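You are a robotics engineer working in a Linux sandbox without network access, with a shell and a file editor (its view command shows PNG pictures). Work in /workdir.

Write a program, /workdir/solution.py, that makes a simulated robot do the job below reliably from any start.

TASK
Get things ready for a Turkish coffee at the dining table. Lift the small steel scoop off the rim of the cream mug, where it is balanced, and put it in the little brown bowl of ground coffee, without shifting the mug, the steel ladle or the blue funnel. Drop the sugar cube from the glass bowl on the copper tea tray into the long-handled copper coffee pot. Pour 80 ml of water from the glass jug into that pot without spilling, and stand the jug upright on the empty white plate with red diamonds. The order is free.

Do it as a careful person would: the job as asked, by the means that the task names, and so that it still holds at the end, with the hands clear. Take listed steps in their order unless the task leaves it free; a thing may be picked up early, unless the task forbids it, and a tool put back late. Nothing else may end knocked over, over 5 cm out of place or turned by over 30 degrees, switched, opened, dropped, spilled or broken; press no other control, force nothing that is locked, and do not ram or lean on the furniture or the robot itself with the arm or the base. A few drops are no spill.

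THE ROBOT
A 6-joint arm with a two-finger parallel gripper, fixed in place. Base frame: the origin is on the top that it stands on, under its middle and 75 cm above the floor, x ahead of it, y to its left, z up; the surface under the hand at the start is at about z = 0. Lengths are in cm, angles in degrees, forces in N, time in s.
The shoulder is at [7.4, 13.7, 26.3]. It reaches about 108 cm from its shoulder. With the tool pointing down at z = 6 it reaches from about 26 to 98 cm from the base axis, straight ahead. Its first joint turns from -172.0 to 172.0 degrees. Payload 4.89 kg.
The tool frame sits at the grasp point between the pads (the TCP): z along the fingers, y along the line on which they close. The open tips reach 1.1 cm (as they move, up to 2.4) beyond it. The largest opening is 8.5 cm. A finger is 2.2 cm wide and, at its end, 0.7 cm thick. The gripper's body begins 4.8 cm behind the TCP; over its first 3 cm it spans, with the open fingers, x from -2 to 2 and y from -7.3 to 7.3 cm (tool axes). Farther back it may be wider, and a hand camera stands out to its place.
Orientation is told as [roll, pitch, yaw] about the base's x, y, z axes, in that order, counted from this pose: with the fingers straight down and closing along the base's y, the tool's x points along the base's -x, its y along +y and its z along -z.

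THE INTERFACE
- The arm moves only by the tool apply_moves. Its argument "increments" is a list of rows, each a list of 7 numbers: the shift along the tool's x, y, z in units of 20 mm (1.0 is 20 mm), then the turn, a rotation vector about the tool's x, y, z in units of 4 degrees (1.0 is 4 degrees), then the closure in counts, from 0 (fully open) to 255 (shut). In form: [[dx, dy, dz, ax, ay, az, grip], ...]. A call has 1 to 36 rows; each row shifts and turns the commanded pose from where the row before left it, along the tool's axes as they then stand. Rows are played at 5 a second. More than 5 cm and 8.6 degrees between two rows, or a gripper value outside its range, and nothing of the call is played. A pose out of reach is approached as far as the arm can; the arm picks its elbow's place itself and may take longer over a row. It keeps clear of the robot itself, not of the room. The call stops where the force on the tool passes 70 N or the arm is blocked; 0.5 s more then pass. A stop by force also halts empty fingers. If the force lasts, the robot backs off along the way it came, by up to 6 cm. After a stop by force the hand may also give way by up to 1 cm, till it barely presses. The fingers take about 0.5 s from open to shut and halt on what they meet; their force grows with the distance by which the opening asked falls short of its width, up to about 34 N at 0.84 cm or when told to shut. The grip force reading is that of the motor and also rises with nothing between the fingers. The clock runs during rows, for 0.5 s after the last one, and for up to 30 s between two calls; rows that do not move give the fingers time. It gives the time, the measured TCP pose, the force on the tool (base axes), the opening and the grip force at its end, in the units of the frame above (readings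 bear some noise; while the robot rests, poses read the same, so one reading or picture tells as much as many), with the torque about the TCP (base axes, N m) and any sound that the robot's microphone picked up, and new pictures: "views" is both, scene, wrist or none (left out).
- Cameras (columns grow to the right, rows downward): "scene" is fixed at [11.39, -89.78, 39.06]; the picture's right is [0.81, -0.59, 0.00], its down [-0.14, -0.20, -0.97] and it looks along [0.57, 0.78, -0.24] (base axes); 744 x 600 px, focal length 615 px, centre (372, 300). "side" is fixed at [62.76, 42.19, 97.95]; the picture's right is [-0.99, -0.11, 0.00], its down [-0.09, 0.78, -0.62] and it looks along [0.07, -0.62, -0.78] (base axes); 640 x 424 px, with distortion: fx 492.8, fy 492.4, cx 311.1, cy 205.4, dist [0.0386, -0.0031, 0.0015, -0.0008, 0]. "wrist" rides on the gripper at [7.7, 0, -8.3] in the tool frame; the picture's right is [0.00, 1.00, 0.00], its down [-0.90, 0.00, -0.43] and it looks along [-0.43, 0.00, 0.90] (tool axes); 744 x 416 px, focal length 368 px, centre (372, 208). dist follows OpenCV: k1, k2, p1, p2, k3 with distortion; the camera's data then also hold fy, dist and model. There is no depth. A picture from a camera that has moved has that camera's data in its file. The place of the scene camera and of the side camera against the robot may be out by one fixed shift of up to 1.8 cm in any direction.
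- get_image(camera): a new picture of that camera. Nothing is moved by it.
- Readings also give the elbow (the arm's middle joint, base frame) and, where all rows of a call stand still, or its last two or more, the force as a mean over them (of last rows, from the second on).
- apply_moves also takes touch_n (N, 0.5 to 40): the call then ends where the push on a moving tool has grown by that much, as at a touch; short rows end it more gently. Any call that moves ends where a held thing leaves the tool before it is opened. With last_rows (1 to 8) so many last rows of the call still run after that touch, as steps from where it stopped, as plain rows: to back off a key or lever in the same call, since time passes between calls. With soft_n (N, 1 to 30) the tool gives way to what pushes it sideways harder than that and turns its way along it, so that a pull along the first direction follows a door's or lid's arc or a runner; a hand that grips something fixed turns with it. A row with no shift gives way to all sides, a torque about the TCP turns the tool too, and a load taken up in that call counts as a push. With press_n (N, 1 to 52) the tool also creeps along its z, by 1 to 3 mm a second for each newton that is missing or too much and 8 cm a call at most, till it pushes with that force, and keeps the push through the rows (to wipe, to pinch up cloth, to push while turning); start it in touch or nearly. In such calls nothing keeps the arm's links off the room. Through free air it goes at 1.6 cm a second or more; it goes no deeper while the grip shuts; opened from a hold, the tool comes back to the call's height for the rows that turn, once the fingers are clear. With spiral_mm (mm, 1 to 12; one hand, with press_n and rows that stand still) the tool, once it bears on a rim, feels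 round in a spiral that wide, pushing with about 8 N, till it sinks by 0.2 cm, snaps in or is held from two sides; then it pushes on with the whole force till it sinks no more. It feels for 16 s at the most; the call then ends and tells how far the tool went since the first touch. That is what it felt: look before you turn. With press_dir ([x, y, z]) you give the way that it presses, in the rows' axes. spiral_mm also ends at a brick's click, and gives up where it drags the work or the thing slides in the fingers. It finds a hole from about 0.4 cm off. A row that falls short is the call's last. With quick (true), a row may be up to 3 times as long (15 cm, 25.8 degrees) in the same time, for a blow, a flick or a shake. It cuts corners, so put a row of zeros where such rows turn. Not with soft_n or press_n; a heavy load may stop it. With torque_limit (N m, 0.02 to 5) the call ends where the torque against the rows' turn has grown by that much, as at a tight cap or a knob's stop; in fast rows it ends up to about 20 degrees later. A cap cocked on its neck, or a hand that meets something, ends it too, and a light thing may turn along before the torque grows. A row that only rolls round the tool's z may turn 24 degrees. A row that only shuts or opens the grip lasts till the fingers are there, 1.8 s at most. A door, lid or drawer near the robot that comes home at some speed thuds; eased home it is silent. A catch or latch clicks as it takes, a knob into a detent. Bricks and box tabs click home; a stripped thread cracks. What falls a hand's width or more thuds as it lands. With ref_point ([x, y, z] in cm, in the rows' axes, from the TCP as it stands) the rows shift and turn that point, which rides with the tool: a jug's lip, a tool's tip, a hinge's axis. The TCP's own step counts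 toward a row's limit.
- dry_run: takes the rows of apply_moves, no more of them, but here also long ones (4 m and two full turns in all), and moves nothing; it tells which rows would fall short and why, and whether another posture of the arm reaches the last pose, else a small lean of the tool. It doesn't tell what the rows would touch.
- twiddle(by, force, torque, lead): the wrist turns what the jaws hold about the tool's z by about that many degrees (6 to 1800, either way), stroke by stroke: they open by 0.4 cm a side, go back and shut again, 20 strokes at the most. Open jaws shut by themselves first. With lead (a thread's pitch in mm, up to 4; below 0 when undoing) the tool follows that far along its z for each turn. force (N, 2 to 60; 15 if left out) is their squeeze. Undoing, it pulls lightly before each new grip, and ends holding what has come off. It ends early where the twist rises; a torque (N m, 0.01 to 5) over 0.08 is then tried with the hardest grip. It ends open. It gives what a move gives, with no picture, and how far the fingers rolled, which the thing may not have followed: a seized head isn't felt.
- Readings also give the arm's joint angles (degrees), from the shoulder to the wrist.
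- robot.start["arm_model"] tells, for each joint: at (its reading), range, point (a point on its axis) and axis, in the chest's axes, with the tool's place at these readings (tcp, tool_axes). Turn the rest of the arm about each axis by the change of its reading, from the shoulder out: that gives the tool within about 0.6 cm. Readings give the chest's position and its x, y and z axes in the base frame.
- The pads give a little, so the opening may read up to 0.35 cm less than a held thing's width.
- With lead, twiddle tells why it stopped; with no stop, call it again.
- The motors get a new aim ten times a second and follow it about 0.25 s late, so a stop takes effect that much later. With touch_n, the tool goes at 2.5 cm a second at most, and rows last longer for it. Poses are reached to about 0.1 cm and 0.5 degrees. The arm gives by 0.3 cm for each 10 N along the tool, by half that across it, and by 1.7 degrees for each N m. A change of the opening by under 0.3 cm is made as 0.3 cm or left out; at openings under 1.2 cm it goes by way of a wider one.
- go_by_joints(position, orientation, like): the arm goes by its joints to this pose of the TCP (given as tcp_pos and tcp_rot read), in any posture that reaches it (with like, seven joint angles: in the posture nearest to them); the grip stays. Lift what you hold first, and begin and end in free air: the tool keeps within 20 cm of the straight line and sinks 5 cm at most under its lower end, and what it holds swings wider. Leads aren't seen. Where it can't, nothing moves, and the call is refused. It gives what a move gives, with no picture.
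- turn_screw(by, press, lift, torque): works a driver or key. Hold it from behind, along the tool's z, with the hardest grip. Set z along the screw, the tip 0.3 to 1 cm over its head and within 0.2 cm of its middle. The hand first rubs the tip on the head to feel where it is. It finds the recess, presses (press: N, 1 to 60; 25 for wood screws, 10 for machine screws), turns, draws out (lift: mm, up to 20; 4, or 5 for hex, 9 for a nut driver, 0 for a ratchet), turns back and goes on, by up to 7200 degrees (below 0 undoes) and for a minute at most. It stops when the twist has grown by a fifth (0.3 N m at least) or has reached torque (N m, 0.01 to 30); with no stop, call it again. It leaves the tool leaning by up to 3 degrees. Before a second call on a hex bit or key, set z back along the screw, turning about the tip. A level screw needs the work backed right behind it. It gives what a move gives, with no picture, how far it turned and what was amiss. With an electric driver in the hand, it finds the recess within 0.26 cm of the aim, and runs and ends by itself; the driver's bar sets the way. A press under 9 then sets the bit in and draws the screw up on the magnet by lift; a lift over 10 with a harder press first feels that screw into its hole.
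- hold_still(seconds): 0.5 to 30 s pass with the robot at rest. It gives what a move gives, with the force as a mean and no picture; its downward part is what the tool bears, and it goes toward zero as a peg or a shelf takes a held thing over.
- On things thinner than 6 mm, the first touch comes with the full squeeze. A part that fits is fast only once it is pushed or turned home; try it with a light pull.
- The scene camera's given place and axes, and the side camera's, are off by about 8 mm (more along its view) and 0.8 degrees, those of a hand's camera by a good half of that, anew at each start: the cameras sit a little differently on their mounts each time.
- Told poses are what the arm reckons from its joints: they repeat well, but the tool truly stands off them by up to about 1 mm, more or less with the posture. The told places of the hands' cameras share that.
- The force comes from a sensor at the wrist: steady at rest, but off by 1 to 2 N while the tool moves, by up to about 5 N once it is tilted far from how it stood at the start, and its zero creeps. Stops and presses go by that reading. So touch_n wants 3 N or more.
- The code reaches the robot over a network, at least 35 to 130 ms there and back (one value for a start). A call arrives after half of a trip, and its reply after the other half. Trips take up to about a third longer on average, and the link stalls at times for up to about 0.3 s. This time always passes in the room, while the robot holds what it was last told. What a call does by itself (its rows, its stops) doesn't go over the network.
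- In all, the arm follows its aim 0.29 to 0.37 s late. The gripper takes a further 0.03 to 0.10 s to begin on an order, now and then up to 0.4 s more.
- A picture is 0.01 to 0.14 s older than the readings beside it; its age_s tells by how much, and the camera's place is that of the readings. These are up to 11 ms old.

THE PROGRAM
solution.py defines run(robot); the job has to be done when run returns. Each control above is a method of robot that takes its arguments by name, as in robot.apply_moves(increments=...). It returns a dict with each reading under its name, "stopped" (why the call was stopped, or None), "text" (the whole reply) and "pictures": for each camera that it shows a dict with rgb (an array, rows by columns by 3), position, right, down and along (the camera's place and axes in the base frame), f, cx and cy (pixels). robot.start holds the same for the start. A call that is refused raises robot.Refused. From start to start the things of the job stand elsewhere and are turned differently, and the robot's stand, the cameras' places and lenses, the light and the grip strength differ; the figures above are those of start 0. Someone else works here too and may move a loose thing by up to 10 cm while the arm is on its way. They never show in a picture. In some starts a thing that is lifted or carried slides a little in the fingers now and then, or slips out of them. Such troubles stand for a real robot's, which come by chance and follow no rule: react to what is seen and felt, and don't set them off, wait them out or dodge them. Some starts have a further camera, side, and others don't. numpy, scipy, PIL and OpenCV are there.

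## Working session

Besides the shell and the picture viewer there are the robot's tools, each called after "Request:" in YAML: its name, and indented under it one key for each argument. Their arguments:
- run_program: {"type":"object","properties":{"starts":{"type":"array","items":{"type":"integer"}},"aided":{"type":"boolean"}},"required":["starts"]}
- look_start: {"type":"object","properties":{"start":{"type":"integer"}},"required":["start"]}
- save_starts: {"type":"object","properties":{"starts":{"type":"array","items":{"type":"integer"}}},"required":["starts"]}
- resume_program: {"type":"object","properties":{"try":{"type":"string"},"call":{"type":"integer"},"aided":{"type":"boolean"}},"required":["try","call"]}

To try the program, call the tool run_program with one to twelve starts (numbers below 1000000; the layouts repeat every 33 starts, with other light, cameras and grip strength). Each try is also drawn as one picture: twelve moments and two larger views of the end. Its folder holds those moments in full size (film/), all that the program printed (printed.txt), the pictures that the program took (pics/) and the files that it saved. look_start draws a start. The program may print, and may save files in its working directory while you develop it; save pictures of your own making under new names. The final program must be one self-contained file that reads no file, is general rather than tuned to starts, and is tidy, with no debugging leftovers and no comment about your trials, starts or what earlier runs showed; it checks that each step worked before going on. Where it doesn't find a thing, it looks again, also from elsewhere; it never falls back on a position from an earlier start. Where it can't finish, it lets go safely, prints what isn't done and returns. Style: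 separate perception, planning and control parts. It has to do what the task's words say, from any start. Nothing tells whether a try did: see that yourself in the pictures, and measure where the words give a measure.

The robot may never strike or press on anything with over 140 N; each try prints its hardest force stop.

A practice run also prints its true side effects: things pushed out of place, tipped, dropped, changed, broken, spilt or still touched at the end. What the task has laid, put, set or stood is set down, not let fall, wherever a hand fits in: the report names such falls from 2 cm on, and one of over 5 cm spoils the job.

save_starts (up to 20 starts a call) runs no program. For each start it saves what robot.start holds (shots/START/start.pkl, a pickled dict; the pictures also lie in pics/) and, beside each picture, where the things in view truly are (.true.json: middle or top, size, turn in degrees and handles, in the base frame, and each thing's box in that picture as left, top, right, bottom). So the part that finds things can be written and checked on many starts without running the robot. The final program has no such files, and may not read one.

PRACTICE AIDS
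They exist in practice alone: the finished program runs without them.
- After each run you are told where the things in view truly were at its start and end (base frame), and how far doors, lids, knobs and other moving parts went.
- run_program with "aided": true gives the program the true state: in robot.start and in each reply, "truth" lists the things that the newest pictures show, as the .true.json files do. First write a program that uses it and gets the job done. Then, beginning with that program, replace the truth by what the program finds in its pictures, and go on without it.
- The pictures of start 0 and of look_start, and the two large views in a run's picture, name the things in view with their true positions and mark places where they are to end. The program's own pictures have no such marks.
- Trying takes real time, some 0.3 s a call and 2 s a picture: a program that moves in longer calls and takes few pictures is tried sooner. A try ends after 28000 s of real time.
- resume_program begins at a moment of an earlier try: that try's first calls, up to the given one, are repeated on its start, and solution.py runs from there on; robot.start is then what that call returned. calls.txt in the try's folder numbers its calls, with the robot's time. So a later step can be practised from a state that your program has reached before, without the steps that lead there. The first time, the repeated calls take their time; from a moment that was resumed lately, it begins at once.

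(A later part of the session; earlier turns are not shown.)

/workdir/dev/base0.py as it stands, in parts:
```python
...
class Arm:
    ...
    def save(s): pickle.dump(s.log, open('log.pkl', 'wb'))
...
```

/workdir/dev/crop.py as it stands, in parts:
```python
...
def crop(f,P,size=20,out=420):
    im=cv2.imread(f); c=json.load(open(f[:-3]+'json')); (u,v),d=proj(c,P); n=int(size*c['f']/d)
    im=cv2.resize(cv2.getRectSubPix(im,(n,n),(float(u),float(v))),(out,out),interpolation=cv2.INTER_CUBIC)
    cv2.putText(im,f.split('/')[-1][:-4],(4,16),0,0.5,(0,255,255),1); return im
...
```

View /workdir/runs/025_start200/film.png

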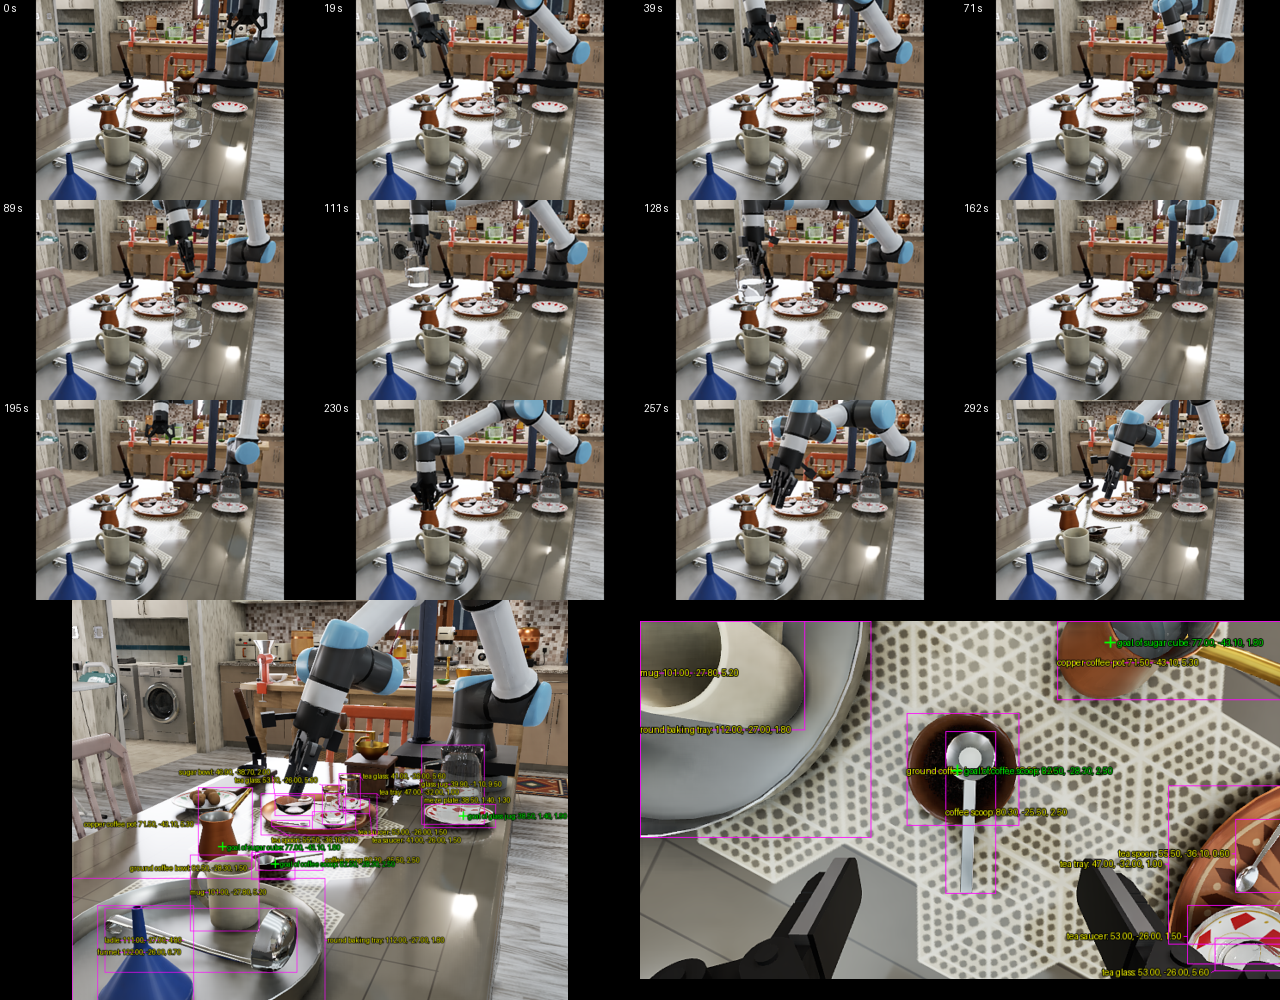

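```bash
cd /workdir; ls runs/025_start200 runs/025_start200/film; ls runs/025_start200/pics | grep png | tr '\n' ' '; cat src/70_job.py
```

```text
runs/025_start200:
calls.txt
film
film.png
pics
printed.txt
solution.py

runs/025_start200/film:
00_0s.png
01_19s.png
02_39s.png
03_71s.png
04_89s.png
05_111s.png
06_128s.png
07_162s.png
08_195s.png
09_230s.png
10_257s.png
11_292s.png
000_scene.png 000_side.png 000_wrist.png 002_wrist.png 005_wrist.png 007_wrist.png 010_wrist.png 012_wrist.png 015_wrist.png 019_wrist.png 023_wrist.png 026_wrist.png 028_wrist.png 031_wrist.png 033_wrist.png 036_wrist.png 039_wrist.png 041_wrist.png 044_wrist.png 048_wrist.png 057_wrist.png 061_wrist.png 066_wrist.png 070_wrist.png 075_wrist.png 078_wrist.png 093_wrist.png 095_wrist.png 097_wrist.png 100_wrist.png 102_wrist.png 104_wrist.png 106_wrist.png 109_wrist.png 122_wrist.png 130_wrist.png 132_wrist.png 135_wrist.png 137_wrist.png 139_wrist.png 143_wrist.png 151_wrist.png 165_wrist.png 

# ======================================================================================================================
# The job
# ======================================================================================================================

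TRAVEL_HEIGHT = 26.0
SURVEYS = [(66, (27, 9, -9, -27, -45)), (54, (-70, -50, -32, -14, 4, 22, 40, 60))]      # radius, azimuths
# The height of what the camera aims at, and the camera's height over it.
CLOSE_LOOKS = {"jug": (15, 24), "pot": (7, 24), "scoop": (10, 22), "cube": (2, 24), "bowl": (2, 26), "plate": (2, 32),
               "tray": (2, 40)}
PEEK_SLANTS = {"pot": 37, "plate": 42}
ALL_SIDES = range(0, 360, 15)
MOVED_AT_MOST = 13.0
HELD_WIDTHS = {"jug": (0.39, 1.0), "cube": (1.35, 2.4), "scoop": (0.25, 1.4)}
RIM_WIDTH = 0.15            # a jug that has slid far hangs by its thin rim


class Scout:
    """Takes the hand's camera round the table and keeps the planner's places up to date."""

    def __init__(self, arm, planner):
        self.arm, self.planner, self.places = arm, planner, planner.places
        self.mount = upright(np.zeros(3))
        self.overview, self.closeups = [], []

    def travel(self, goal):
        """Takes the arm to a posture or a tool pose."""
        posture = self.arm.kin.joints(goal) if isinstance(goal, Pose) else goal
        if posture is None:
            raise Trouble("a pose is out of reach")
        height, pace = (CARRY_HEIGHT, STEADY) if len(self.planner.load) else (TRAVEL_HEIGHT, BRISK)
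        self.arm.move(self.planner.route(self.arm.posture, posture, height), pace)

    def view(self):
        return View(self.arm.picture(), self.mount)

    def look(self, name, near, aside=0.0, twist=0.0):
        """A view from above a thing's place, or from so far to its side."""
        low, high = CLOSE_LOOKS[name]
        target = at_height(near, low)
        eye = target + high * UP + aside * heading(bearing(near - self.arm.kin.base) + 90)
        like = self.arm.posture
        like[5] -= twist * np.sign(like[5])
        self.travel(self.planner.view(like, eye, target))
        return self.view()

    def survey(self, radius, azimuths):
        self.overview = []
        for azimuth in azimuths:
            posture = self.planner.survey(self.arm.posture, azimuth, radius)
            if posture is not None:
                self.travel(posture)
                self.overview.append(self.view())

    def calibrate(self):
        """Surveys the table and finds the camera's true mount from that and from a few lower, rolled views."""
        self.survey(*SURVEYS[0])
        near = (self.candidates("bowl") + [np.array([65.0, 0, 0])])[0]
        views = [self.look("tray", near, aside, twist) for aside, twist in ((-8, 0), (8, 100), (0, 100))]
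        self.mount = calibrate_mount(self.overview + views)

    def candidates(self, name):
        """Places where the newest survey makes a thing likely, the likeliest first."""
        found = sightings({"scoop": "mug", "cube": "tray"}.get(name, name), self.overview,
                          at_height(self.arm.kin.base, 0) + [55, 0, 0], 70, 0.25)
        return [foot for evidence, foot in found if evidence > max(0.15, 0.3 * found[0][0])]

    def leads(self, name):
        if name in self.places:
            yield self.places[name].p
        else:
            yield from self.candidates(name)
        for survey in SURVEYS:
            self.survey(*survey)
            yield from self.candidates(name)

    def inspect(self, name, near):
        """A thing's pose from close views about a lead, or None."""
        on_plate = name == "jug" and "plate" in self.places and apart(near, self.places["plate"].p) < 4
        floor = PLATE_FLOOR if on_plate else 0
        near = at_height(near, floor)
        for _ in range(2):
            top = self.look(name, near)
            pose = locate(name, [top], near, MOVED_AT_MOST)
            if pose is None:
                return None
            off, near = apart(pose.p, near), at_height(pose.p, floor)
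            if off < 4:
                break
        if name in ("plate", "tray", "bowl"):
            return pose
        self.closeups = [top] + [self.look(name, near, aside) for aside in ((10, -10) if name == "jug" else (10,))]
        return locate(name, self.closeups, near, 3)

    def find(self, name):
        """Looks for a thing where it was, and then all over the table."""
        for near in self.leads(name):
            pose = self.inspect(name, near)
            if pose is not None:
                self.places[name] = pose
                if name == "scoop" and on_mug(pose):
                    self.places["mug"] = pose.then(SCOOP_ON_MUG.inverse())
                return pose
        raise Trouble(f"the {name} is nowhere to be seen")

    def peek(self, name, pinch, like, sides=ALL_SIDES):
        """With the jug in the hand, finds the pot or the plate anew. Gives the view that shows it."""
        radius, height = ROUND_THINGS[name][:2]
        last = self.places[name].p
        leads = [last] + [last + 8 * heading(angle) for angle in (0, 120, 240)]
        for _ in range(6):
            if not leads:
                break
            lead = leads.pop(0)
            self.travel(self.planner.peek(like, pinch, lead + height * UP, radius, PEEK_SLANTS[name], sides))
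            view = self.view()
            free = past_jug(view, self.arm.pose.then(pinch.inverse()))
            pose = confirm(name, free, self.places[name]) or locate(name, [free], last, MOVED_AT_MOST)
            if pose is not None:
                self.places[name] = pose
                if apart(pose.p, lead) < 2:
                    return view
                leads.insert(0, pose.p)
        raise Trouble(f"the {name} can't be seen past the jug")


@dataclass
class Hold:
    """A thing in the fingers: where it came from, the tool in its frame as gripped, and its handle's angle there."""
    name: str
    origin: Pose
    gripped: Pose
    handle: float = 0.0
    slide: float = 0.0
    lean: float = 0.0

    @property
    def pinch(self):
        """The tool in the thing's frame now."""
        return slid(self.slide, self.lean).inverse().then(self.gripped)

    @property
    def balls(self):
        shape = {"jug": jug_balls(self.handle), "cube": CUBE_BALLS, "scoop": SCOOP_BALLS}[self.name]
        return moved(shape, self.pinch.inverse())


class Job:
    ATTEMPTS = 9

    def __init__(self, robot):
        kinematics = Kinematics(robot.start)
        self.places = {}
        self.arm = Arm(robot, kinematics)
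        self.planner = Planner(kinematics, self.places)
        self.scout = Scout(self.arm, self.planner)
        self.hold = None
        self.spout = None
        self.empty_pot = None       # a view of the pot before the first water, and its place then
        self.last_pulse = None      # the tilts of a pour that has yet to be measured
        self.water = 0.0

    def run(self):
        steps = [("look round the table", self.look_round), ("pour the water into the pot", self.pour_water),
                 ("stand the jug on the plate", self.stand_jug), ("drop the sugar cube into the pot", self.drop_cube),
                 ("put the scoop into the bowl", self.put_scoop)]
        undone = [f"{name} ({trouble})" for name, step in steps if (trouble := self.attempt(step))]
        print("Not done: " + "; ".join(undone) if undone else f"All done, with {self.water:.0f} ml in the pot.")

    def attempt(self, step):
        """Tries a step a few times. Gives the last trouble if it never works."""
        for _ in range(self.ATTEMPTS):
            try:
                return step()
            except Exception as trouble:    # whatever it is, the hand has to let go safely
                last = str(trouble) if isinstance(trouble, Trouble) else repr(trouble)
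                print(f"Trouble: {last}")
                self.let_go()
        return last

    # What the steps share

    def holding(self):
        return self.arm.width > (RIM_WIDTH if self.hold.name == "jug" else HELD_WIDTHS[self.hold.name][0])

    def view(self):
        """A view past what is in the hand."""
        view = self.scout.view()
        return self.follow_jug(view) if self.hold and self.hold.name == "jug" else view

    def sight(self, name, tool):
        """Goes to a tool pose near a thing. Tells whether the thing is still there, and refines its place."""
        self.scout.travel(tool)
        pose = confirm(name, self.view(), self.places[name])
        self.places[name] = pose or self.places[name]
        return pose is not None

    def reach(self, name, pinch, away):
        """Brings the open hand that far away from its pinch on a thing. Gives the tool's pose for the pinch."""
        if not self.sight(name, self.places[name].then(pinch).shifted(away)):
            raise Trouble(f"the {name} is no longer where it was")
        return self.places[name].then(pinch)

    def shut_on(self, hold, opening):
        self.arm.grip(opening)
        least, most = HELD_WIDTHS[hold.name]
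        if not least < self.arm.width < most:
            raise Trouble(f"the fingers missed the {hold.name}")
        self.hold, self.planner.load, self.arm.widths = hold, hold.balls, (least, most)
        del self.places[hold.name]

    def carry(self, name, plan, height):
        """Brings the held thing this high over the pose that the plan gives in another thing's frame."""
        for _ in range(3):
            rest = plan()
            if self.sight(name, self.places[name].then(rest).then(self.hold.pinch).shifted(height * UP)):
                return self.places[name].then(rest)
            if self.hold.name == "jug":
                self.scout.peek(name, self.hold.pinch, self.arm.posture)
            else:
                self.scout.find(name)
        raise Trouble(f"the {name} is no longer where it was")

    def set_down(self, pose):
        """Lowers the held thing to about this pose. Tells whether it came to rest."""
        doubt, force = (1.2 + 0.25 * self.hold.slide, 4.5) if self.hold.name == "jug" else (0.9, 1.8)
        return self.arm.lower(pose.then(self.hold.pinch), doubt, force)

    def release(self, opening, rise):
        """Opens the fingers a little and draws them up and away."""
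        self.hold, self.planner.load, self.arm.widths = None, NO_BALLS, ANY_WIDTH
        self.arm.grip(max(opening, self.arm.opening))
        self.arm.straight(self.arm.pose.shifted(rise * UP), GENTLE)
        self.arm.grip(OPEN)

    def put_back(self):
        """Sets the held thing down where it came from or, if the arm can't get there, on what is under it."""
        hold = self.hold
        if hold.name == "jug" and self.arm.width < HELD_WIDTHS["jug"][0]:
            hold.slide, hold.lean = max(hold.slide, 4.3), 9.0
            self.planner.load = hold.balls
        self.arm.widths = (self.arm.width / 2, OPEN)
        with suppress(Trouble):
            self.view()
        with suppress(Trouble):
            self.arm.straight(self.arm.pose.shifted(hold.slide * UP))
            self.scout.travel(hold.origin.then(hold.pinch).shifted(JUG_LIFT * UP))
            self.view()
        if apart(self.arm.pose.p, hold.origin.then(hold.pinch).p) > 2 or not self.set_down(hold.origin):
            self.arm.feel(Pose(at_height(self.arm.pose.p, 2), self.arm.pose.R), 6)

    def let_go(self):
        """Puts back what is still in the fingers and takes the hand up."""
        hold = self.hold
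        if hold:
            if self.holding() and self.arm.pose.p[2] > hold.origin.then(hold.gripped).p[2] + 0.5:
                with suppress(Trouble):
                    self.put_back()
            left = self.arm.pose.then(hold.pinch.inverse())
            self.places[hold.name] = upright(at_height(left.p, 0), left.yaw + hold.handle)
        with suppress(Trouble):
            self.release(3.2, max(0.0, 21 - self.arm.pose.p[2]))

    def look_round(self):
        self.scout.calibrate()
        for name in ("mill", "bowl", "tray"):
            found = self.scout.candidates(name)
            if found:
                self.places[name] = upright(found[0])
        for name in ("scoop", "pot", "plate"):
            self.scout.find(name)

    # The jug

    def take_jug(self, to_pour):
        for name in ("pot", "plate") if to_pour else ("plate",):
            if name not in self.places:
                self.scout.find(name)
        place = self.scout.find("jug")
        if to_pour and self.spout is None:
            level = jug_level(self.scout.closeups[1:], place)
            if level is None:
                raise Trouble("the water in the jug can't be seen")
            self.spout = Spout(level)
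        pinch, handle = self.planner.jug_grasp(to_pour)
        from_handle = upright(np.zeros(3), -handle)
        self.arm.opening = 3.5
        tool = self.reach("jug", from_handle.then(pinch), JUG_LIFT * UP)
        self.arm.straight(tool.shifted(JUG_LIFT * UP))
        if self.arm.feel(tool, 6):
            raise Trouble("the fingers met something on their way into the jug")
        self.shut_on(Hold("jug", self.places["jug"].then(from_handle), pinch, handle), SHUT)
        self.arm.straight(tool.shifted(JUG_LIFT * UP), GENTLE)

    def follow_jug(self, view):
        """Keeps track of the jug's slides in the fingers. Gives the view without the jug."""
        hold, tool = self.hold, self.arm.pose
        seen = jug_slide(view, tool.then(hold.gripped.inverse()), hold.slide - 0.6)
        if seen is None:
            raise Trouble("the jug isn't in the fingers as it should be")
        if seen[0] > hold.slide + 0.35:
            hold.slide, hold.lean = seen
            self.planner.load = hold.balls
        return past_jug(view, tool.then(hold.pinch.inverse()))

    def pour_water(self):
        self.take_jug(to_pour=True)
        for _ in range(5):
            course = self.planner.pour_course(self.hold.pinch, self.hold.handle)[1]
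            if course is None:
                raise Trouble("there is no room to tilt the jug over the pot")
            self.gauge_pot(self.arm.kin.joints(self.pouring(course, 0)))
            wanted = WATER_WANTED - self.water
            if wanted < 4.5:
                return
            self.check_slide()
            self.tip(course, self.spout.pulse(wanted if wanted < 45 else 0.62 * wanted))
        raise Trouble("too little water has reached the pot")

    def check_slide(self):
        if self.hold.slide > 1.15:
            raise Trouble("the jug has slid too far in the fingers to pour from it")

    def gauge_pot(self, like):
        """Finds the pot past the jug, always from the same side, and measures the water in it."""
        if self.empty_pot is None:
            view = self.scout.peek("pot", self.hold.pinch, like)
            self.empty_pot = view, self.places["pot"]
        else:
            earlier, place = self.empty_pot
            view = self.scout.peek("pot", self.hold.pinch, like, [bearing(place.p - earlier.pose.p)])
            if self.last_pulse is not None:
                water = max(self.water, pot_water(view, self.places["pot"], earlier, place) or 0)
                self.spout.learn(self.last_pulse, water - self.water)
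                self.water, self.last_pulse = water, None
        self.follow_jug(view)

    def pouring(self, course, tilt):
        return pouring(self.places["pot"].p, course, tilt).then(self.hold.pinch)

    def tip(self, course, tilts):
        """Tilts the jug over the pot up to the first of these tilts, goes through them row by row, and rights it."""
        if tilts.max() > POUR_TILTS[-1]:
            raise Trouble("the jug would have to be tilted too far")
        self.scout.travel(self.pouring(course, 0))
        try:
            self.arm.move(lambda t: self.pouring(course, tilts[0] * t), STEADY)
            self.view()
            self.check_slide()
            self.last_pulse = tilts
            self.arm.move_rows([self.pouring(course, tilt) for tilt in tilts[1:]])
        finally:
            tilt = np.degrees(np.arccos(np.clip(self.arm.pose.then(self.hold.pinch.inverse()).R[2, 2], -1, 1)))
            self.arm.move(lambda t: self.pouring(course, tilt * (1 - t)), STEADY)

    def stand_jug(self):
        if self.hold is None:
            self.take_jug(to_pour=False)
        hold = self.hold
        jug = self.carry("plate", lambda: self.planner.cheapest([self.planner.standing(hold.pinch, hold.handle)],
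                                                                "the plate"), JUG_LIFT)
        if not self.set_down(jug):
            raise Trouble("the jug doesn't come to rest on the plate")
        self.places["jug"] = jug.then(upright(np.zeros(3), hold.handle))
        self.release(3.5, JUG_LIFT)
        if locate("jug", [self.scout.look("jug", jug.p)], jug.p, 2.5) is None:
            raise Trouble("the jug doesn't stand in the middle of the plate")

    # The sugar cube

    def sweetened(self):
        pot = self.scout.find("pot")
        return cube_in_pot(self.scout.closeups[0], pot)

    def straddle_cube(self, tool):
        """With a finger on each side of the cube, feels for what it lies on."""
        if not self.arm.feel(tool.shifted(-1 * UP), 4) or self.arm.pose.p[2] > tool.p[2] + 0.7:
            raise Trouble("the fingers didn't reach the floor beside the cube")
        self.arm.straight(self.arm.pose.shifted(0.15 * UP), GENTLE)

    def take_cube(self):
        """Pinches the cube low down. In its bowl, the fingers get that deep only once it is moved to the middle."""
        self.scout.find("tray")
        self.places.setdefault("cube", self.places["tray"])
        middle = sugar_bowl_round(self.scout.find("cube"), self.scout.closeups)
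        self.arm.opening = 2.9
        tool = self.reach("cube", self.planner.cube_grasp(self.arm.posture), 7 * UP)
        self.arm.straight(tool.shifted(2 * UP))
        self.straddle_cube(tool)
        if middle is not None:
            inward = at_height(middle - self.places["cube"].p, 0)
            self.arm.grip(1.2)
            self.arm.straight(self.arm.pose.shifted(inward + 0.2 * UP), GENTLE)
            self.arm.grip(2.4)
            self.straddle_cube(tool.shifted(inward))
        self.shut_on(Hold("cube", self.arm.pose.then(CUBE_PINCH.inverse()), CUBE_PINCH), 1.2)
        self.arm.straight(self.arm.pose.shifted(11 * UP))

    def drop_cube(self):
        if self.sweetened():
            return
        self.take_cube()
        tool = self.carry("pot", lambda: self.planner.cube_drop(self.arm.posture), 8).then(CUBE_PINCH)
        self.arm.straight(tool.shifted(3 * UP))
        if self.arm.feel(tool, 4):
            raise Trouble("the fingers met the pot")
        self.release(2.3, 8)
        if not self.sweetened():
            raise Trouble("the sugar cube isn't seen in the pot")

    # The scoop

    def put_scoop(self):
        self.scout.find("bowl")
        self.scout.find("scoop")
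        pinch = self.planner.scoop_grasp()
        back = -self.places["scoop"].then(pinch).R[:, 2]
        self.arm.opening = 3.0
        tool = self.reach("scoop", pinch, 8 * back)
        self.arm.straight(tool.shifted(3 * back))
        if self.arm.feel(tool, 4):
            raise Trouble("the fingers met something beside the scoop")
        self.shut_on(Hold("scoop", self.places["scoop"], pinch), SHUT)
        self.arm.straight(tool.shifted(3 * UP), GENTLE)
        self.arm.straight(self.arm.pose.shifted(4 * back))
        scoop = self.carry("bowl", lambda: self.planner.scoop_rest(self.arm.posture, pinch), 2.5)
        if not self.set_down(scoop):
            raise Trouble("the scoop doesn't come to rest in the bowl")
        self.release(2.5, 9)
        if not scoop_in_bowl(self.scout.look("bowl", self.places["bowl"].p), scoop, self.places["bowl"]):
            raise Trouble("the scoop doesn't lie in the bowl")


def run(robot):
    Job(robot).run()
```

```bash
cd /workdir; cat > dev/sheet_end.py <<'EOF'
import sys, glob, json, os, re
import numpy as np
from PIL import Image, ImageDraw
runs = sorted(glob.glob(sys.argv[1]))
tiles=[]
for r in runs:
    pics = sorted(glob.glob(r+'/pics/*_wrist.png'))
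    film = sorted(glob.glob(r+'/film/*.png'))
    # pot close view after the cube: the picture closest to being centred on the pot, late in the run
    tiles.append((r,pics,film[-1]))
W=372;H=208
n=len(tiles)
im=Image.new('RGB',(W*2*2+260*2,H*((n+1)//2)))
for i,(r,pics,f) in enumerate(tiles):
    x0=(i%2)*(W*2+260); y0=(i//2)*H
    k=int(sys.argv[2]) if len(sys.argv)>2 else -9
    im.paste(Image.open(pics[k]).convert('RGB').crop((186,104,558,312)),(x0,y0))
    im.paste(Image.open(pics[-1]).convert('RGB').resize((W,H)),(x0+W,y0))
    im.paste(Image.open(f).convert('RGB').resize((260,H)),(x0+2*W,y0))
    ImageDraw.Draw(im).text((x0+3,y0+3),r.split('_')[-1],fill=(255,255,0))
im.save('v/a.png')
EOF
python3 dev/sheet_end.py 'runs/025_*' -9
```

```text
(no output)
```

View /workdir/v/a.png

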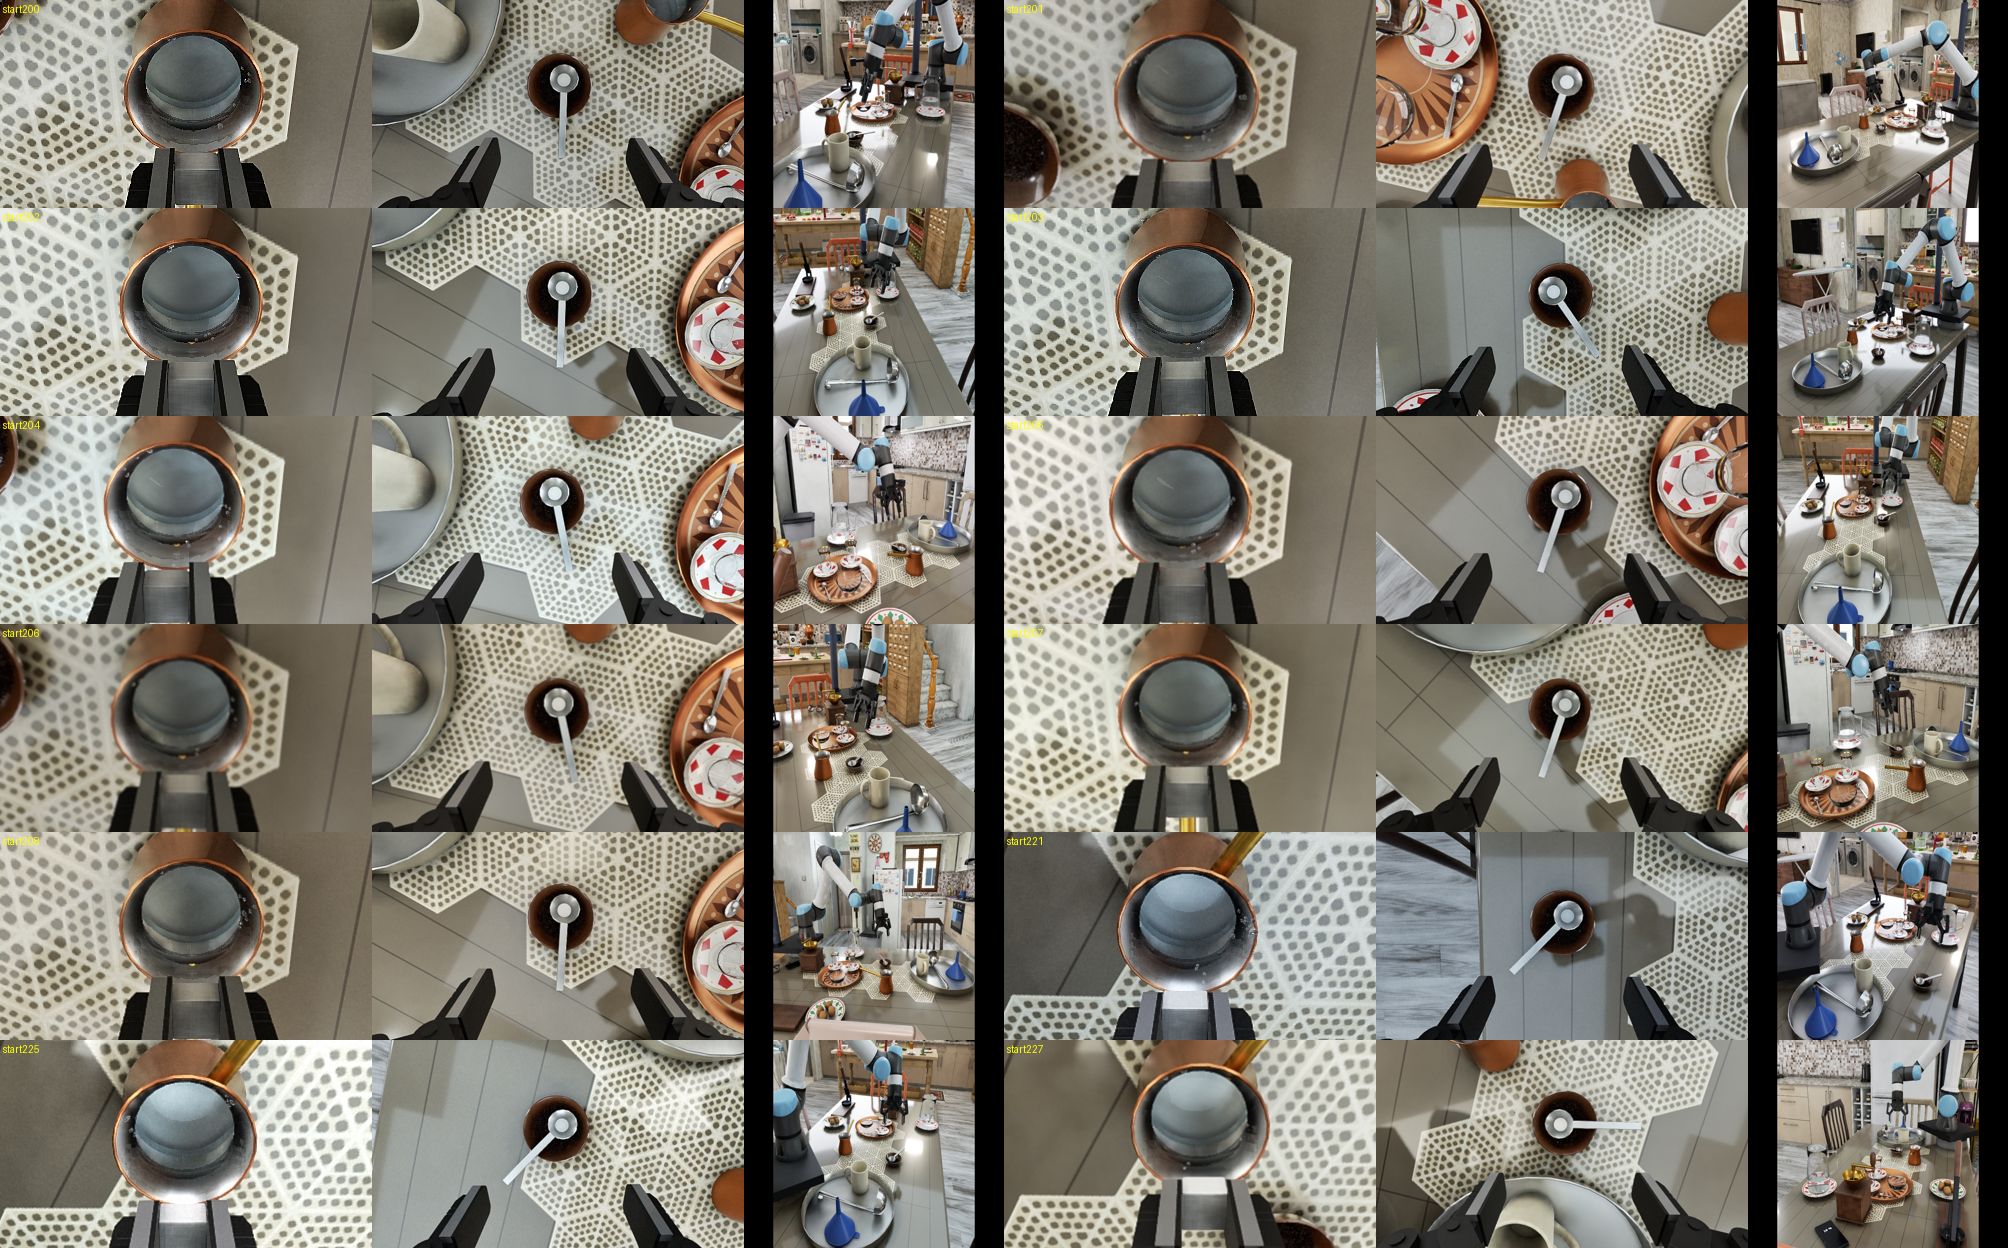

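```bash
cd /workdir; python3 - <<'EOF'
import glob
from PIL import Image, ImageDraw
runs=sorted(glob.glob('runs/025_*'))
im=Image.new('RGB',(6*240,2*240))
for i,r in enumerate(runs):
    p=sorted(glob.glob(r+'/pics/*_wrist.png'))[-8]
    im.paste(Image.open(p).convert('RGB').crop((292,128,452,288)).resize((240,240)),(i%6*240,i//6*240))
    ImageDraw.Draw(im).text((i%6*240+3,i//6*240+3),r.split('_')[-1],fill=(255,255,0))
im.save('v/a.png')
EOF
cat dev/empty.py; cat dev/extra.py; cat src/36_gauge.py
```

```text
def empty_pot(a, pl, pot, yaw):
    kin = a.kin; inward = unit(at_height(kin.base - pot, 0)); best = None
    for da in (50, -50):
        for sg in (1, -1):
            d = heading(yaw + da); G = Pose(at_height(pot + 3.0 * d, 7.6), tool_axes(-UP, sg * d))
            for r in (60, 50, 70):
                for az in range(0, 360, 20):
                    H = Pose(np.array([r - 15, 40 if pot[1] < -30 else -60, 42.0]), turn(UP, az) @ G.R); ax = np.cross(turn(UP, az) @ d, UP)
                    c = pl.strain([Pose(H.p, turn(ax, t) @ H.R) for t in range(0, 131, 10)]) + pl.strain([G, G.shifted(10 * UP)], ['pot']) + abs(wrap(az)) / 50
                    if best is None or c < best[0]: best = c, G, H, ax
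    c, G, H, ax = best
    a.grip(2.6); a.move(pl.route(a.posture, kin.joints(G.shifted(10 * UP)), 26), BRISK); a.straight(G, GENTLE); a.grip(SHUT); a.straight(G.shifted(12 * UP), GENTLE)
    a.move(pl.route(a.posture, kin.joints(H), 20), STEADY)
    a.move(lambda t: Pose(H.p, turn(ax, 130 * t) @ H.R), GENTLE); a.robot.hold_still(seconds=12); print('emptied', c, H.p, a.width)
def AFTER(job):
    if job.water > 20 and job.arm.robot.start.get('truth'):
        pot = job.places['pot']; empty_pot(job.arm, job.planner, pot.p, pot.yaw)
EVERY = 2


_gauge = Job.gauge_pot
def gauge_more(self, like):
    had = self.last_pulse is not None; _gauge(self, like)
    if had and self.arm.robot.start.get('truth'):
        earlier, place = self.empty_pot; out = []
        for shift in (0.0, 0.45):
            self.arm.move_rows([self.arm.pose.shifted(shift * unit(at_height(self.places['pot'].p - self.arm.pose.p, 0)))] * 6)
            out.append(round(pot_water(self.scout.view(), self.places['pot'], earlier, place) or 0, 1))
        note('AGAIN', out)
Job.gauge_pot = gauge_more
_straddle = Job.straddle_cube
def straddle(self, tool):
    try: _straddle(self, tool)
    finally: note('straddle', self.arm.reading['tcp_pos'], self.arm.width, self.arm.reading['contact_force'])
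Job.straddle_cube = straddle


def water_line(view, tint, foot, radius, heights, half_angle):
    """Height and clearness of the step from the water's blue to the dry wall, on a vessel's far side."""
    angles = bearing(foot - view.pose.p) + np.linspace(-half_angle, half_angle, 41)
    wall = foot + radius[:, None, None] * heading(angles) + heights[:, None, None] * UP
    step = heights[1] - heights[0]
    rises = np.sort(gaussian_filter1d(view.sample(tint, wall), 0.15 / step, axis=0, order=1) / step, axis=1)
    rise = rises[:, 8:-8].mean(1)
    return heights[0] + step * crest(rise, int(np.argmax(rise))), float(rise.max())


def jug_level(views, jug):
    """The height of the water in the jug from slanting views into its mouth, or None."""
    heights = np.arange(1.5, 12, 0.02)
    radius = np.interp(heights, JUG_PROFILE[:, 1], JUG_PROFILE[:, 0]) - 0.35
    lines = [water_line(view, view.warmth, jug.p, radius, heights, 50) for view in views]
    levels = [level for level, clearness in lines if clearness > 0.08]
    return float(np.mean(levels)) if levels and np.ptp(levels) < 1.0 else None


def pot_foot(view, pot):
    """The pot's foot as exactly as the thin copper line of its far rim tells it."""
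    feet = lifted(grid(pot.p, 0.4, 0.02), pot.p[2])
    arc = heading(bearing(pot.p - view.pose.p) + np.linspace(-80, 80, 41))
    inner, rim, outer = (view.sample(view.redness, feet.reshape(-1, 1, 3) + radius * arc + POT_HEIGHT * UP)
                         for radius in (3.2, 3.45, 3.7))
    ridge = np.clip(rim - (inner + outer) / 2, -0.1, 0.3).mean(1).reshape(feet.shape[:2])
    return feet[0, 0] + np.r_[summit(ridge) * 0.02, 0]


def seen_again(image, earlier, view, shift, z):
    """An image of an earlier view, laid over this view so that a level of the pot, shifted since, coincides."""
    rows, columns = np.indices(image.shape)
    return earlier.sample(image, view.hit(np.dstack([columns, rows]), z) - shift)


def pot_water(view, pot, earlier, pot_earlier):
    """The water in the pot, from what has turned blue since an earlier view from the same side; None if nothing has."""
    foot = pot_foot(view, pot)
    tint = view.warmth - seen_again(earlier.warmth, earlier, view, foot - pot_foot(earlier, pot_earlier), 2.0)
    heights = np.arange(POT_INSIDE[0, 1], POT_INSIDE[-1, 1], 0.02)
    radius = np.interp(heights, POT_INSIDE[:, 1], POT_INSIDE[:, 0])
    level, clearness = water_line(view, tint, foot, radius, heights, 36)
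    volumes = cumulative_trapezoid(np.pi * radius ** 2, heights, initial=0)
    return float(np.interp(level, heights, volumes)) if clearness > 0.05 else None
```

View /workdir/v/a.png

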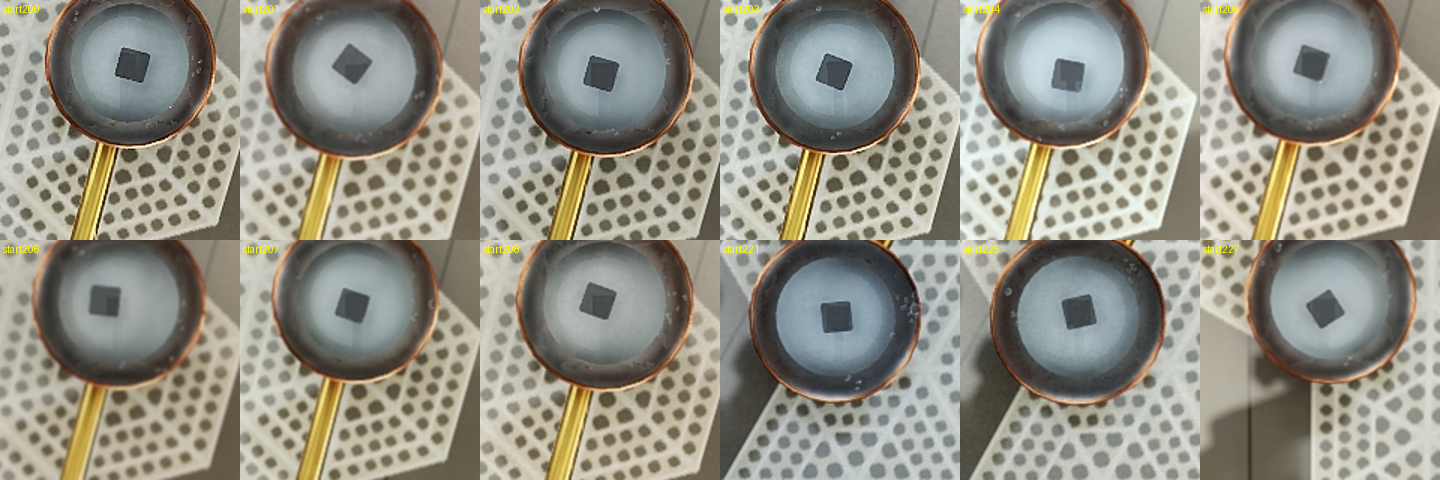

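```bash
cd /workdir; cp solution.py dev/final_v1.py; ls dev; cat dev/truth.py; tail -3 runs/025_start200/calls.txt | cut -c1-200; sed -n 1,140p src/50_plan.py; cat src/60_arm.py | head -60
```

```text
base0.py
cal0.py
crop.py
d1.py
drop.py
dry.py
e1.py
e10.py
e11.py
e2.py
e3.py
e4.py
e5.py
e6.py
e7.py
e8.py
e9.py
ed.py
empty.py
extra.py
fake.py
film.py
final_v1.py
fix.npy
gset.py
load.py
log.py
logs.py
m1.py
mont.py
mount_008_start1.pkl
mount_008_start23.pkl
mount_008_start27.pkl
mount_008_start29.pkl
mount_008_start5.pkl
mount_008_start9.pkl
mount_012_start1.pkl
mount_012_start23.pkl
mount_012_start9.pkl
p1.py
probe.py
sheet_end.py
spoil.py
state.py
tmp_arm.py
truth.py
vol.py


def true_places(things):
    T = {}
    for x in things:
        if x['name'] == 'meze plate' and ('meze plate' in T or any(w['name'] == 'walnut' and apart(w['centre'], x['centre']) < 8 for w in things)): continue
        T.setdefault(x['name'], x)
    P = {}
    for k, n, off in (('jug', 'glass jug', 2.58), ('pot', 'copper coffee pot', 5.55), ('mug', 'mug', 1.9), ('bowl', 'ground coffee bowl', 0), ('plate', 'meze plate', 0), ('tray', 'tea tray', 0)):
        if n in T: P[k] = upright(at_height(np.array(T[n]['centre']) - off * heading(T[n]['yaw']), T[n]['foot_top_z'][0]), T[n]['yaw'])
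    for k, n in (('cube', 'sugar cube'), ('scoop', 'coffee scoop')):
        if n in T: P[k] = upright(T[n]['centre'], T[n]['yaw'])
    return P
134 289.6 s apply_moves
135 292.3 s apply_moves
136 292.3 s get_image


# Balls (x, y, z, radius) in the tool frame that cover the gripper's body and the camera, and the shut fingers.
HAND_BALLS = np.array([(0, 0, -9, 4.5), (0, 0, -13, 4.5), (0, 4.5, -6.5, 2.8), (0, -4.5, -6.5, 2.8),
                       (8, 2, -9.5, 3), (8, -2, -9.5, 3), (0, 0, -2, 2.5), (0, 0, 0.9, 1.5)], float)
FINGER_POINTS = np.array([(1.2, side * y, z) for side in (1, -1)
                          for y, z in ((1.2, 2.4), (2, 0), (3.5, -2), (5, -3.5))])
PARTED_FINGERS = np.array([(0, side * y, z, r) for side in (1, -1) for y, z, r in ((1.5, 1.3, 1), (2.7, -2, 1.7))])
CUBE_PINCH = Pose(1.4 * UP, TOOL_DOWN)
CUBE_BALLS = np.array([(0, 0, -0.5, 1.2)])
SCOOP_BALLS = np.array([(SCOOP_CUP, 0, 0, SCOOP_CUP_RIM), (0, 0, 0, 1), (SCOOP_END, 0, 0, 1)])
NO_BALLS = np.empty((0, 4))
CARRY_HEIGHT = 13.0     # what stands on the table is lower than this
JUG_LIFT = 8.0          # takes the fingers out of the jug
LIP_AHEAD = 0.3         # the stream falls ahead of the lip, the last drips behind it
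ROWS_A_SECOND = 5
POUR_TILTS = (0, 12, 25, 37, 50, 60, 67, 74, 80)
# Where in the picture, from its middle, a target may be brought, each with a cost.
AIMS = ((0, (0, -35)), (40, (-110, -50)), (40, (110, -50)))
AIMS_PAST_LOAD = ((0, (-160, -40)), (0, (160, -40)))


def between(a, b):
    """The straight way from pose a to pose b, as a function of 0..1."""
    swing = np.radians(turn_between(a.R, b.R))
    return lambda t: Pose(a.p + (b.p - a.p) * t, a.R @ cv2.Rodrigues(swing * t)[0])


def moved(balls, pose):
    return np.column_stack([pose.world(balls[:, :3]), balls[:, 3]])


def jug_balls(handle):
    """Points on the jug, in its own frame, with the handle at this angle."""
    wall = [np.column_stack([r * heading(np.arange(0, 360, 20.0)) + z * UP, np.zeros(18)]) for r, z in JUG_PROFILE]
    return np.vstack(wall + [[*(r * heading(handle) + z * UP), 0.7] for r, z in JUG_HANDLE])


def posts_of(name, place):
    """Upright cylinders (x, y, radius, top) that cover a thing."""
    along = {"jug": [(0, 5.5, JUG_HEIGHT), (7, 1.2, 15), (9.5, 1.2, 15)],
             "pot": [(0, POT_BELLY, 4), (0, POT_RIM, POT_HEIGHT)] + [(d, 1.3, 8.4 + 0.15 * d) for d in range(5, 16, 2)],
             "mug": [(-6.5, 1.7, MUG_HEIGHT), (0, 4.8, 11.5), (5.5, 1.2, 11), (7.3, 1.2, 11)],
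             "bowl": [(0, BOWL_RIM, BOWL_HEIGHT)], "plate": [(0, PLATE_RIM, PLATE_HEIGHT)],
             "tray": [(0, TRAY_RIM, TEA_GLASS_HEIGHT)], "mill": [(0, 9.5, 21.5)]}.get(name, [])
    return np.array([[*(place.p + d * heading(place.yaw))[:2], r, top] for d, r, top in along]).reshape(-1, 4)


def pouring(pot, course, tilt):
    """The jug's pose (x toward the fingers), tilted toward this compass angle with its lip over the pot."""
    R = turn(heading(course + 90), tilt) @ turn(UP, course + 180)
    under_lip = np.max((JUG_PROFILE - JUG_PROFILE[-1]) @ [np.sin(np.radians(tilt)), -np.cos(np.radians(tilt))])
    foot = np.interp(tilt, [20, 52], [CARRY_HEIGHT, 4.5])
    over_rim = (POT_RIM + LIP_AHEAD) / np.tan(np.radians(max(tilt, 45))) + 1.1
    lip = at_height(pot + LIP_AHEAD * heading(course), max(POT_HEIGHT + over_rim, foot + under_lip))
    return Pose(lip - R @ [-JUG_RIM, 0, JUG_HEIGHT], R)


class Planner:
    """Chooses postures and ways that keep the arm, the hand and its load clear of the things on the table."""

    def __init__(self, kinematics, places):
        self.kin = kinematics
        self.places = places
        self.load = NO_BALLS

    def balls(self, q):
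        return np.vstack([self.kin.arm_balls(q), moved(np.vstack([HAND_BALLS, self.load]), self.kin.pose(q))])

    def gap(self, balls, ignore=()):
        """The least distance of the balls from the table and the known things."""
        posts = np.vstack([[0, 0, 1e3, 0]] + [posts_of(*item) for item in self.places.items() if item[0] not in ignore])
        beside = np.linalg.norm(balls[:, None, :2] - posts[:, :2], axis=2) - posts[:, 2]
        above = balls[:, 2:3] - posts[:, 3]
        gaps = np.where((beside > 0) & (above > 0), np.hypot(beside, above), np.maximum(beside, above))
        return float(np.min(gaps - balls[:, 3:]))

    def gap_to_self(self, q, load):
        """The least distance of the hand and a load from the robot's trunk."""
        hand, trunk = moved(np.vstack([HAND_BALLS, load]), self.kin.pose(q)), self.kin.trunk_balls(q)
        return float(np.min(np.linalg.norm(hand[:, None, :3] - trunk[:, :3], axis=2) - hand[:, 3:] - trunk[:, 3]))

    def room(self, q):
        return min(self.gap(self.balls(q)), self.gap_to_self(q, self.load))

    def route(self, start, end, height):
        """A way between two postures that arches up to this height over the table, as a function of 0..1."""
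        def posture(t, lift):
            q = start + (end - start) * t
            unfold = ramp(q[2], 90, 150)
            return q - lift * np.sqrt(max(np.sin(np.pi * t), 0)) * np.array([0, 1, unfold, 1 + unfold, 0, 0])

        def lowest(balls):
            return np.min(balls[:, 2] - balls[:, 3])

        ends = [(self.kin.pose(q).p, self.balls(q)) for q in (start, end)]
        margin = min(3.0, self.room(start) - 0.3, self.room(end) - 0.3)

        def clear(q, slope):
            at = self.kin.pose(q).p
            floor = min([height] + [lowest(balls) + slope * apart(p, at) for p, balls in ends]) - 1.0
            return lowest(self.balls(q)) > floor and self.room(q) > margin

        for slope in (1.0, 0.3):
            for lift in range(0, 41, 2):
                if all(clear(posture(t, lift), slope) for t in eased(24)):
                    return lambda t: self.kin.pose(posture(t, lift))
        raise Trouble("there is no free way for the arm")

    def view(self, like, eye, target):
        """The posture nearest to a given one with the camera at the eye, or as near as it gets, and on the target."""
        inward = unit(at_height(self.kin.base - eye, 0))
        for nearer, higher in product(range(0, 25, 4), (0, 4, 8)):
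            posture = self.view_from(like, eye + nearer * inward + higher * UP, target)
            if posture is not None:
                return posture
        raise Trouble("there is no place to look from")

    def view_from(self, like, eye, target):
        options = []
        for extra, pixel in AIMS_PAST_LOAD if len(self.load) else AIMS:
            aim = tool_axes([*pixel, 368.0], np.array([0, 1.0, 0]))
            for roll in range(0, 360, 15):
                camera = Pose(eye, tool_axes(target - eye, heading(roll) + 1e-3 * UP) @ aim.T)
                q = self.kin.joints(camera.then(CAMERA_IN_TOOL.inverse()))
                if q is not None:
                    options.append((extra + 3 * max(0, 35 - q[2]) + np.abs(q - like).max(), q))
        return next((q for _, q in sorted(options, key=lambda o: o[0]) if self.room(q) > 3), None)

    def survey(self, like, azimuth, radius):
        """The posture for a view straight down from high above, with the picture's long side pointing outward."""
        eye = at_height(self.kin.base, 66) + radius * heading(azimuth)
        postures = [self.kin.joints(Pose(eye, tool_axes(-UP, heading(azimuth + side))).then(CAMERA_IN_TOOL.inverse()))
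                    for side in (90, -90)]
        return min((q for q in postures if q is not None), key=lambda q: np.abs(q - like).max(), default=None)

    def peek(self, like, pinch, target, radius, slant, sides):
        """The posture nearest to a given one that shows a round thing past the upright jug in the hand.

        The camera looks at this slant, toward one of the compass angles given as sides.


# ======================================================================================================================
# Control
# ======================================================================================================================

BRISK, STEADY, GENTLE, FEELING = (4.5, 8.0), (3.0, 6.0), (1.5, 4.0), (0.6, 2.0)     # cm and degrees a row
OPEN, SHUT = 8.5, 0.0
ANY_WIDTH = (-1.0, 10.0)


def paced(way, pace):
    """Stretches of poses along a way, each from rest to rest and short enough for one call."""
    marks = eased(40)
    poses = [way(0.0)] + [way(t) for t in marks]
    rows = np.cumsum([0] + [max(np.linalg.norm(b.p - a.p) / pace[0], np.linalg.norm(turn_between(a.R, b.R)) / pace[1],
                                1e-6) for a, b in zip(poses, poses[1:])])
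    count = int(rows[-1] / 22) + 1
    shares = eased(int(rows[-1] / count * np.pi / 2) + 1)
    return [[way(t) for t in np.interp((k + shares) / count * rows[-1], rows, np.r_[0, marks])] for k in range(count)]


class Arm:
    """Turns poses into the robot's calls and keeps its newest readings."""

    def __init__(self, robot, kinematics):
        self.robot, self.kin = robot, kinematics
        self.reading = robot.start
        self.opening = OPEN
        self.widths = ANY_WIDTH     # between which the load is held as it should be

    @property
    def pose(self):
        return Pose(np.array(self.reading["tcp_pos"], float),
                    Rotation.from_euler("xyz", self.reading["tcp_rot"], degrees=True).as_matrix() @ TOOL_DOWN)

    @property
    def posture(self):
        return self.kin.joints(self.pose, strict=False)

    @property
    def width(self):
        return self.reading["gripper_width"]

    def play(self, poses, **options):
        """One call through these poses. Tells why it stopped short, or None."""
        counts = float(np.interp(self.opening, [0, 3.47, 4.16, 8.5], [255, 150, 130, 0]))
        rows = [[*(a.local(b.p) / 2).tolist(), *(turn_between(a.R, b.R) / 4).tolist(), counts]
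                for a, b in zip([self.pose] + poses, poses)]
        try:
            self.reading = self.robot.apply_moves(increments=rows, views="none", **options)
        except self.robot.Refused as refusal:
            raise Trouble(f"a move was refused: {refusal}") from refusal
        if not self.widths[0] < self.width < self.widths[1]:
            raise Trouble("the load has slipped in the fingers or out of them")
        if not self.reading["stopped"] and np.linalg.norm(self.pose.p - poses[-1].p) > 1.5:
            return "the arm fell short of its aim"
        return self.reading["stopped"]

    def move_rows(self, poses):
```

Request:
save_starts:
  starts: [200,201,202,203,204,205,206,207,208,221,225,227]

```text
shots/200: start.pkl, pics/000_scene.true.json, pics/000_wrist.true.json, pics/000_side.true.json
shots/201: start.pkl, pics/000_scene.true.json, pics/000_wrist.true.json, pics/000_side.true.json
shots/202: start.pkl, pics/000_scene.true.json, pics/000_wrist.true.json, pics/000_side.true.json
shots/203: start.pkl, pics/000_scene.true.json, pics/000_wrist.true.json, pics/000_side.true.json
shots/204: start.pkl, pics/000_scene.true.json, pics/000_wrist.true.json, pics/000_side.true.json
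shots/205: start.pkl, pics/000_scene.true.json, pics/000_wrist.true.json, pics/000_side.true.json
shots/206: start.pkl, pics/000_scene.true.json, pics/000_wrist.true.json, pics/000_side.true.json
shots/207: start.pkl, pics/000_scene.true.json, pics/000_wrist.true.json, pics/000_side.true.json
shots/208: start.pkl, pics/000_scene.true.json, pics/000_wrist.true.json, pics/000_side.true.json
shots/221: start.pkl, pics/000_scene.true.json, pics/000_wrist.true.json, pics/000_side.true.json
shots/225: start.pkl, pics/000_scene.true.json, pics/000_wrist.true.json, pics/000_side.true.json
shots/227: start.pkl, pics/000_scene.true.json, pics/000_wrist.true.json, pics/000_side.true.json
```

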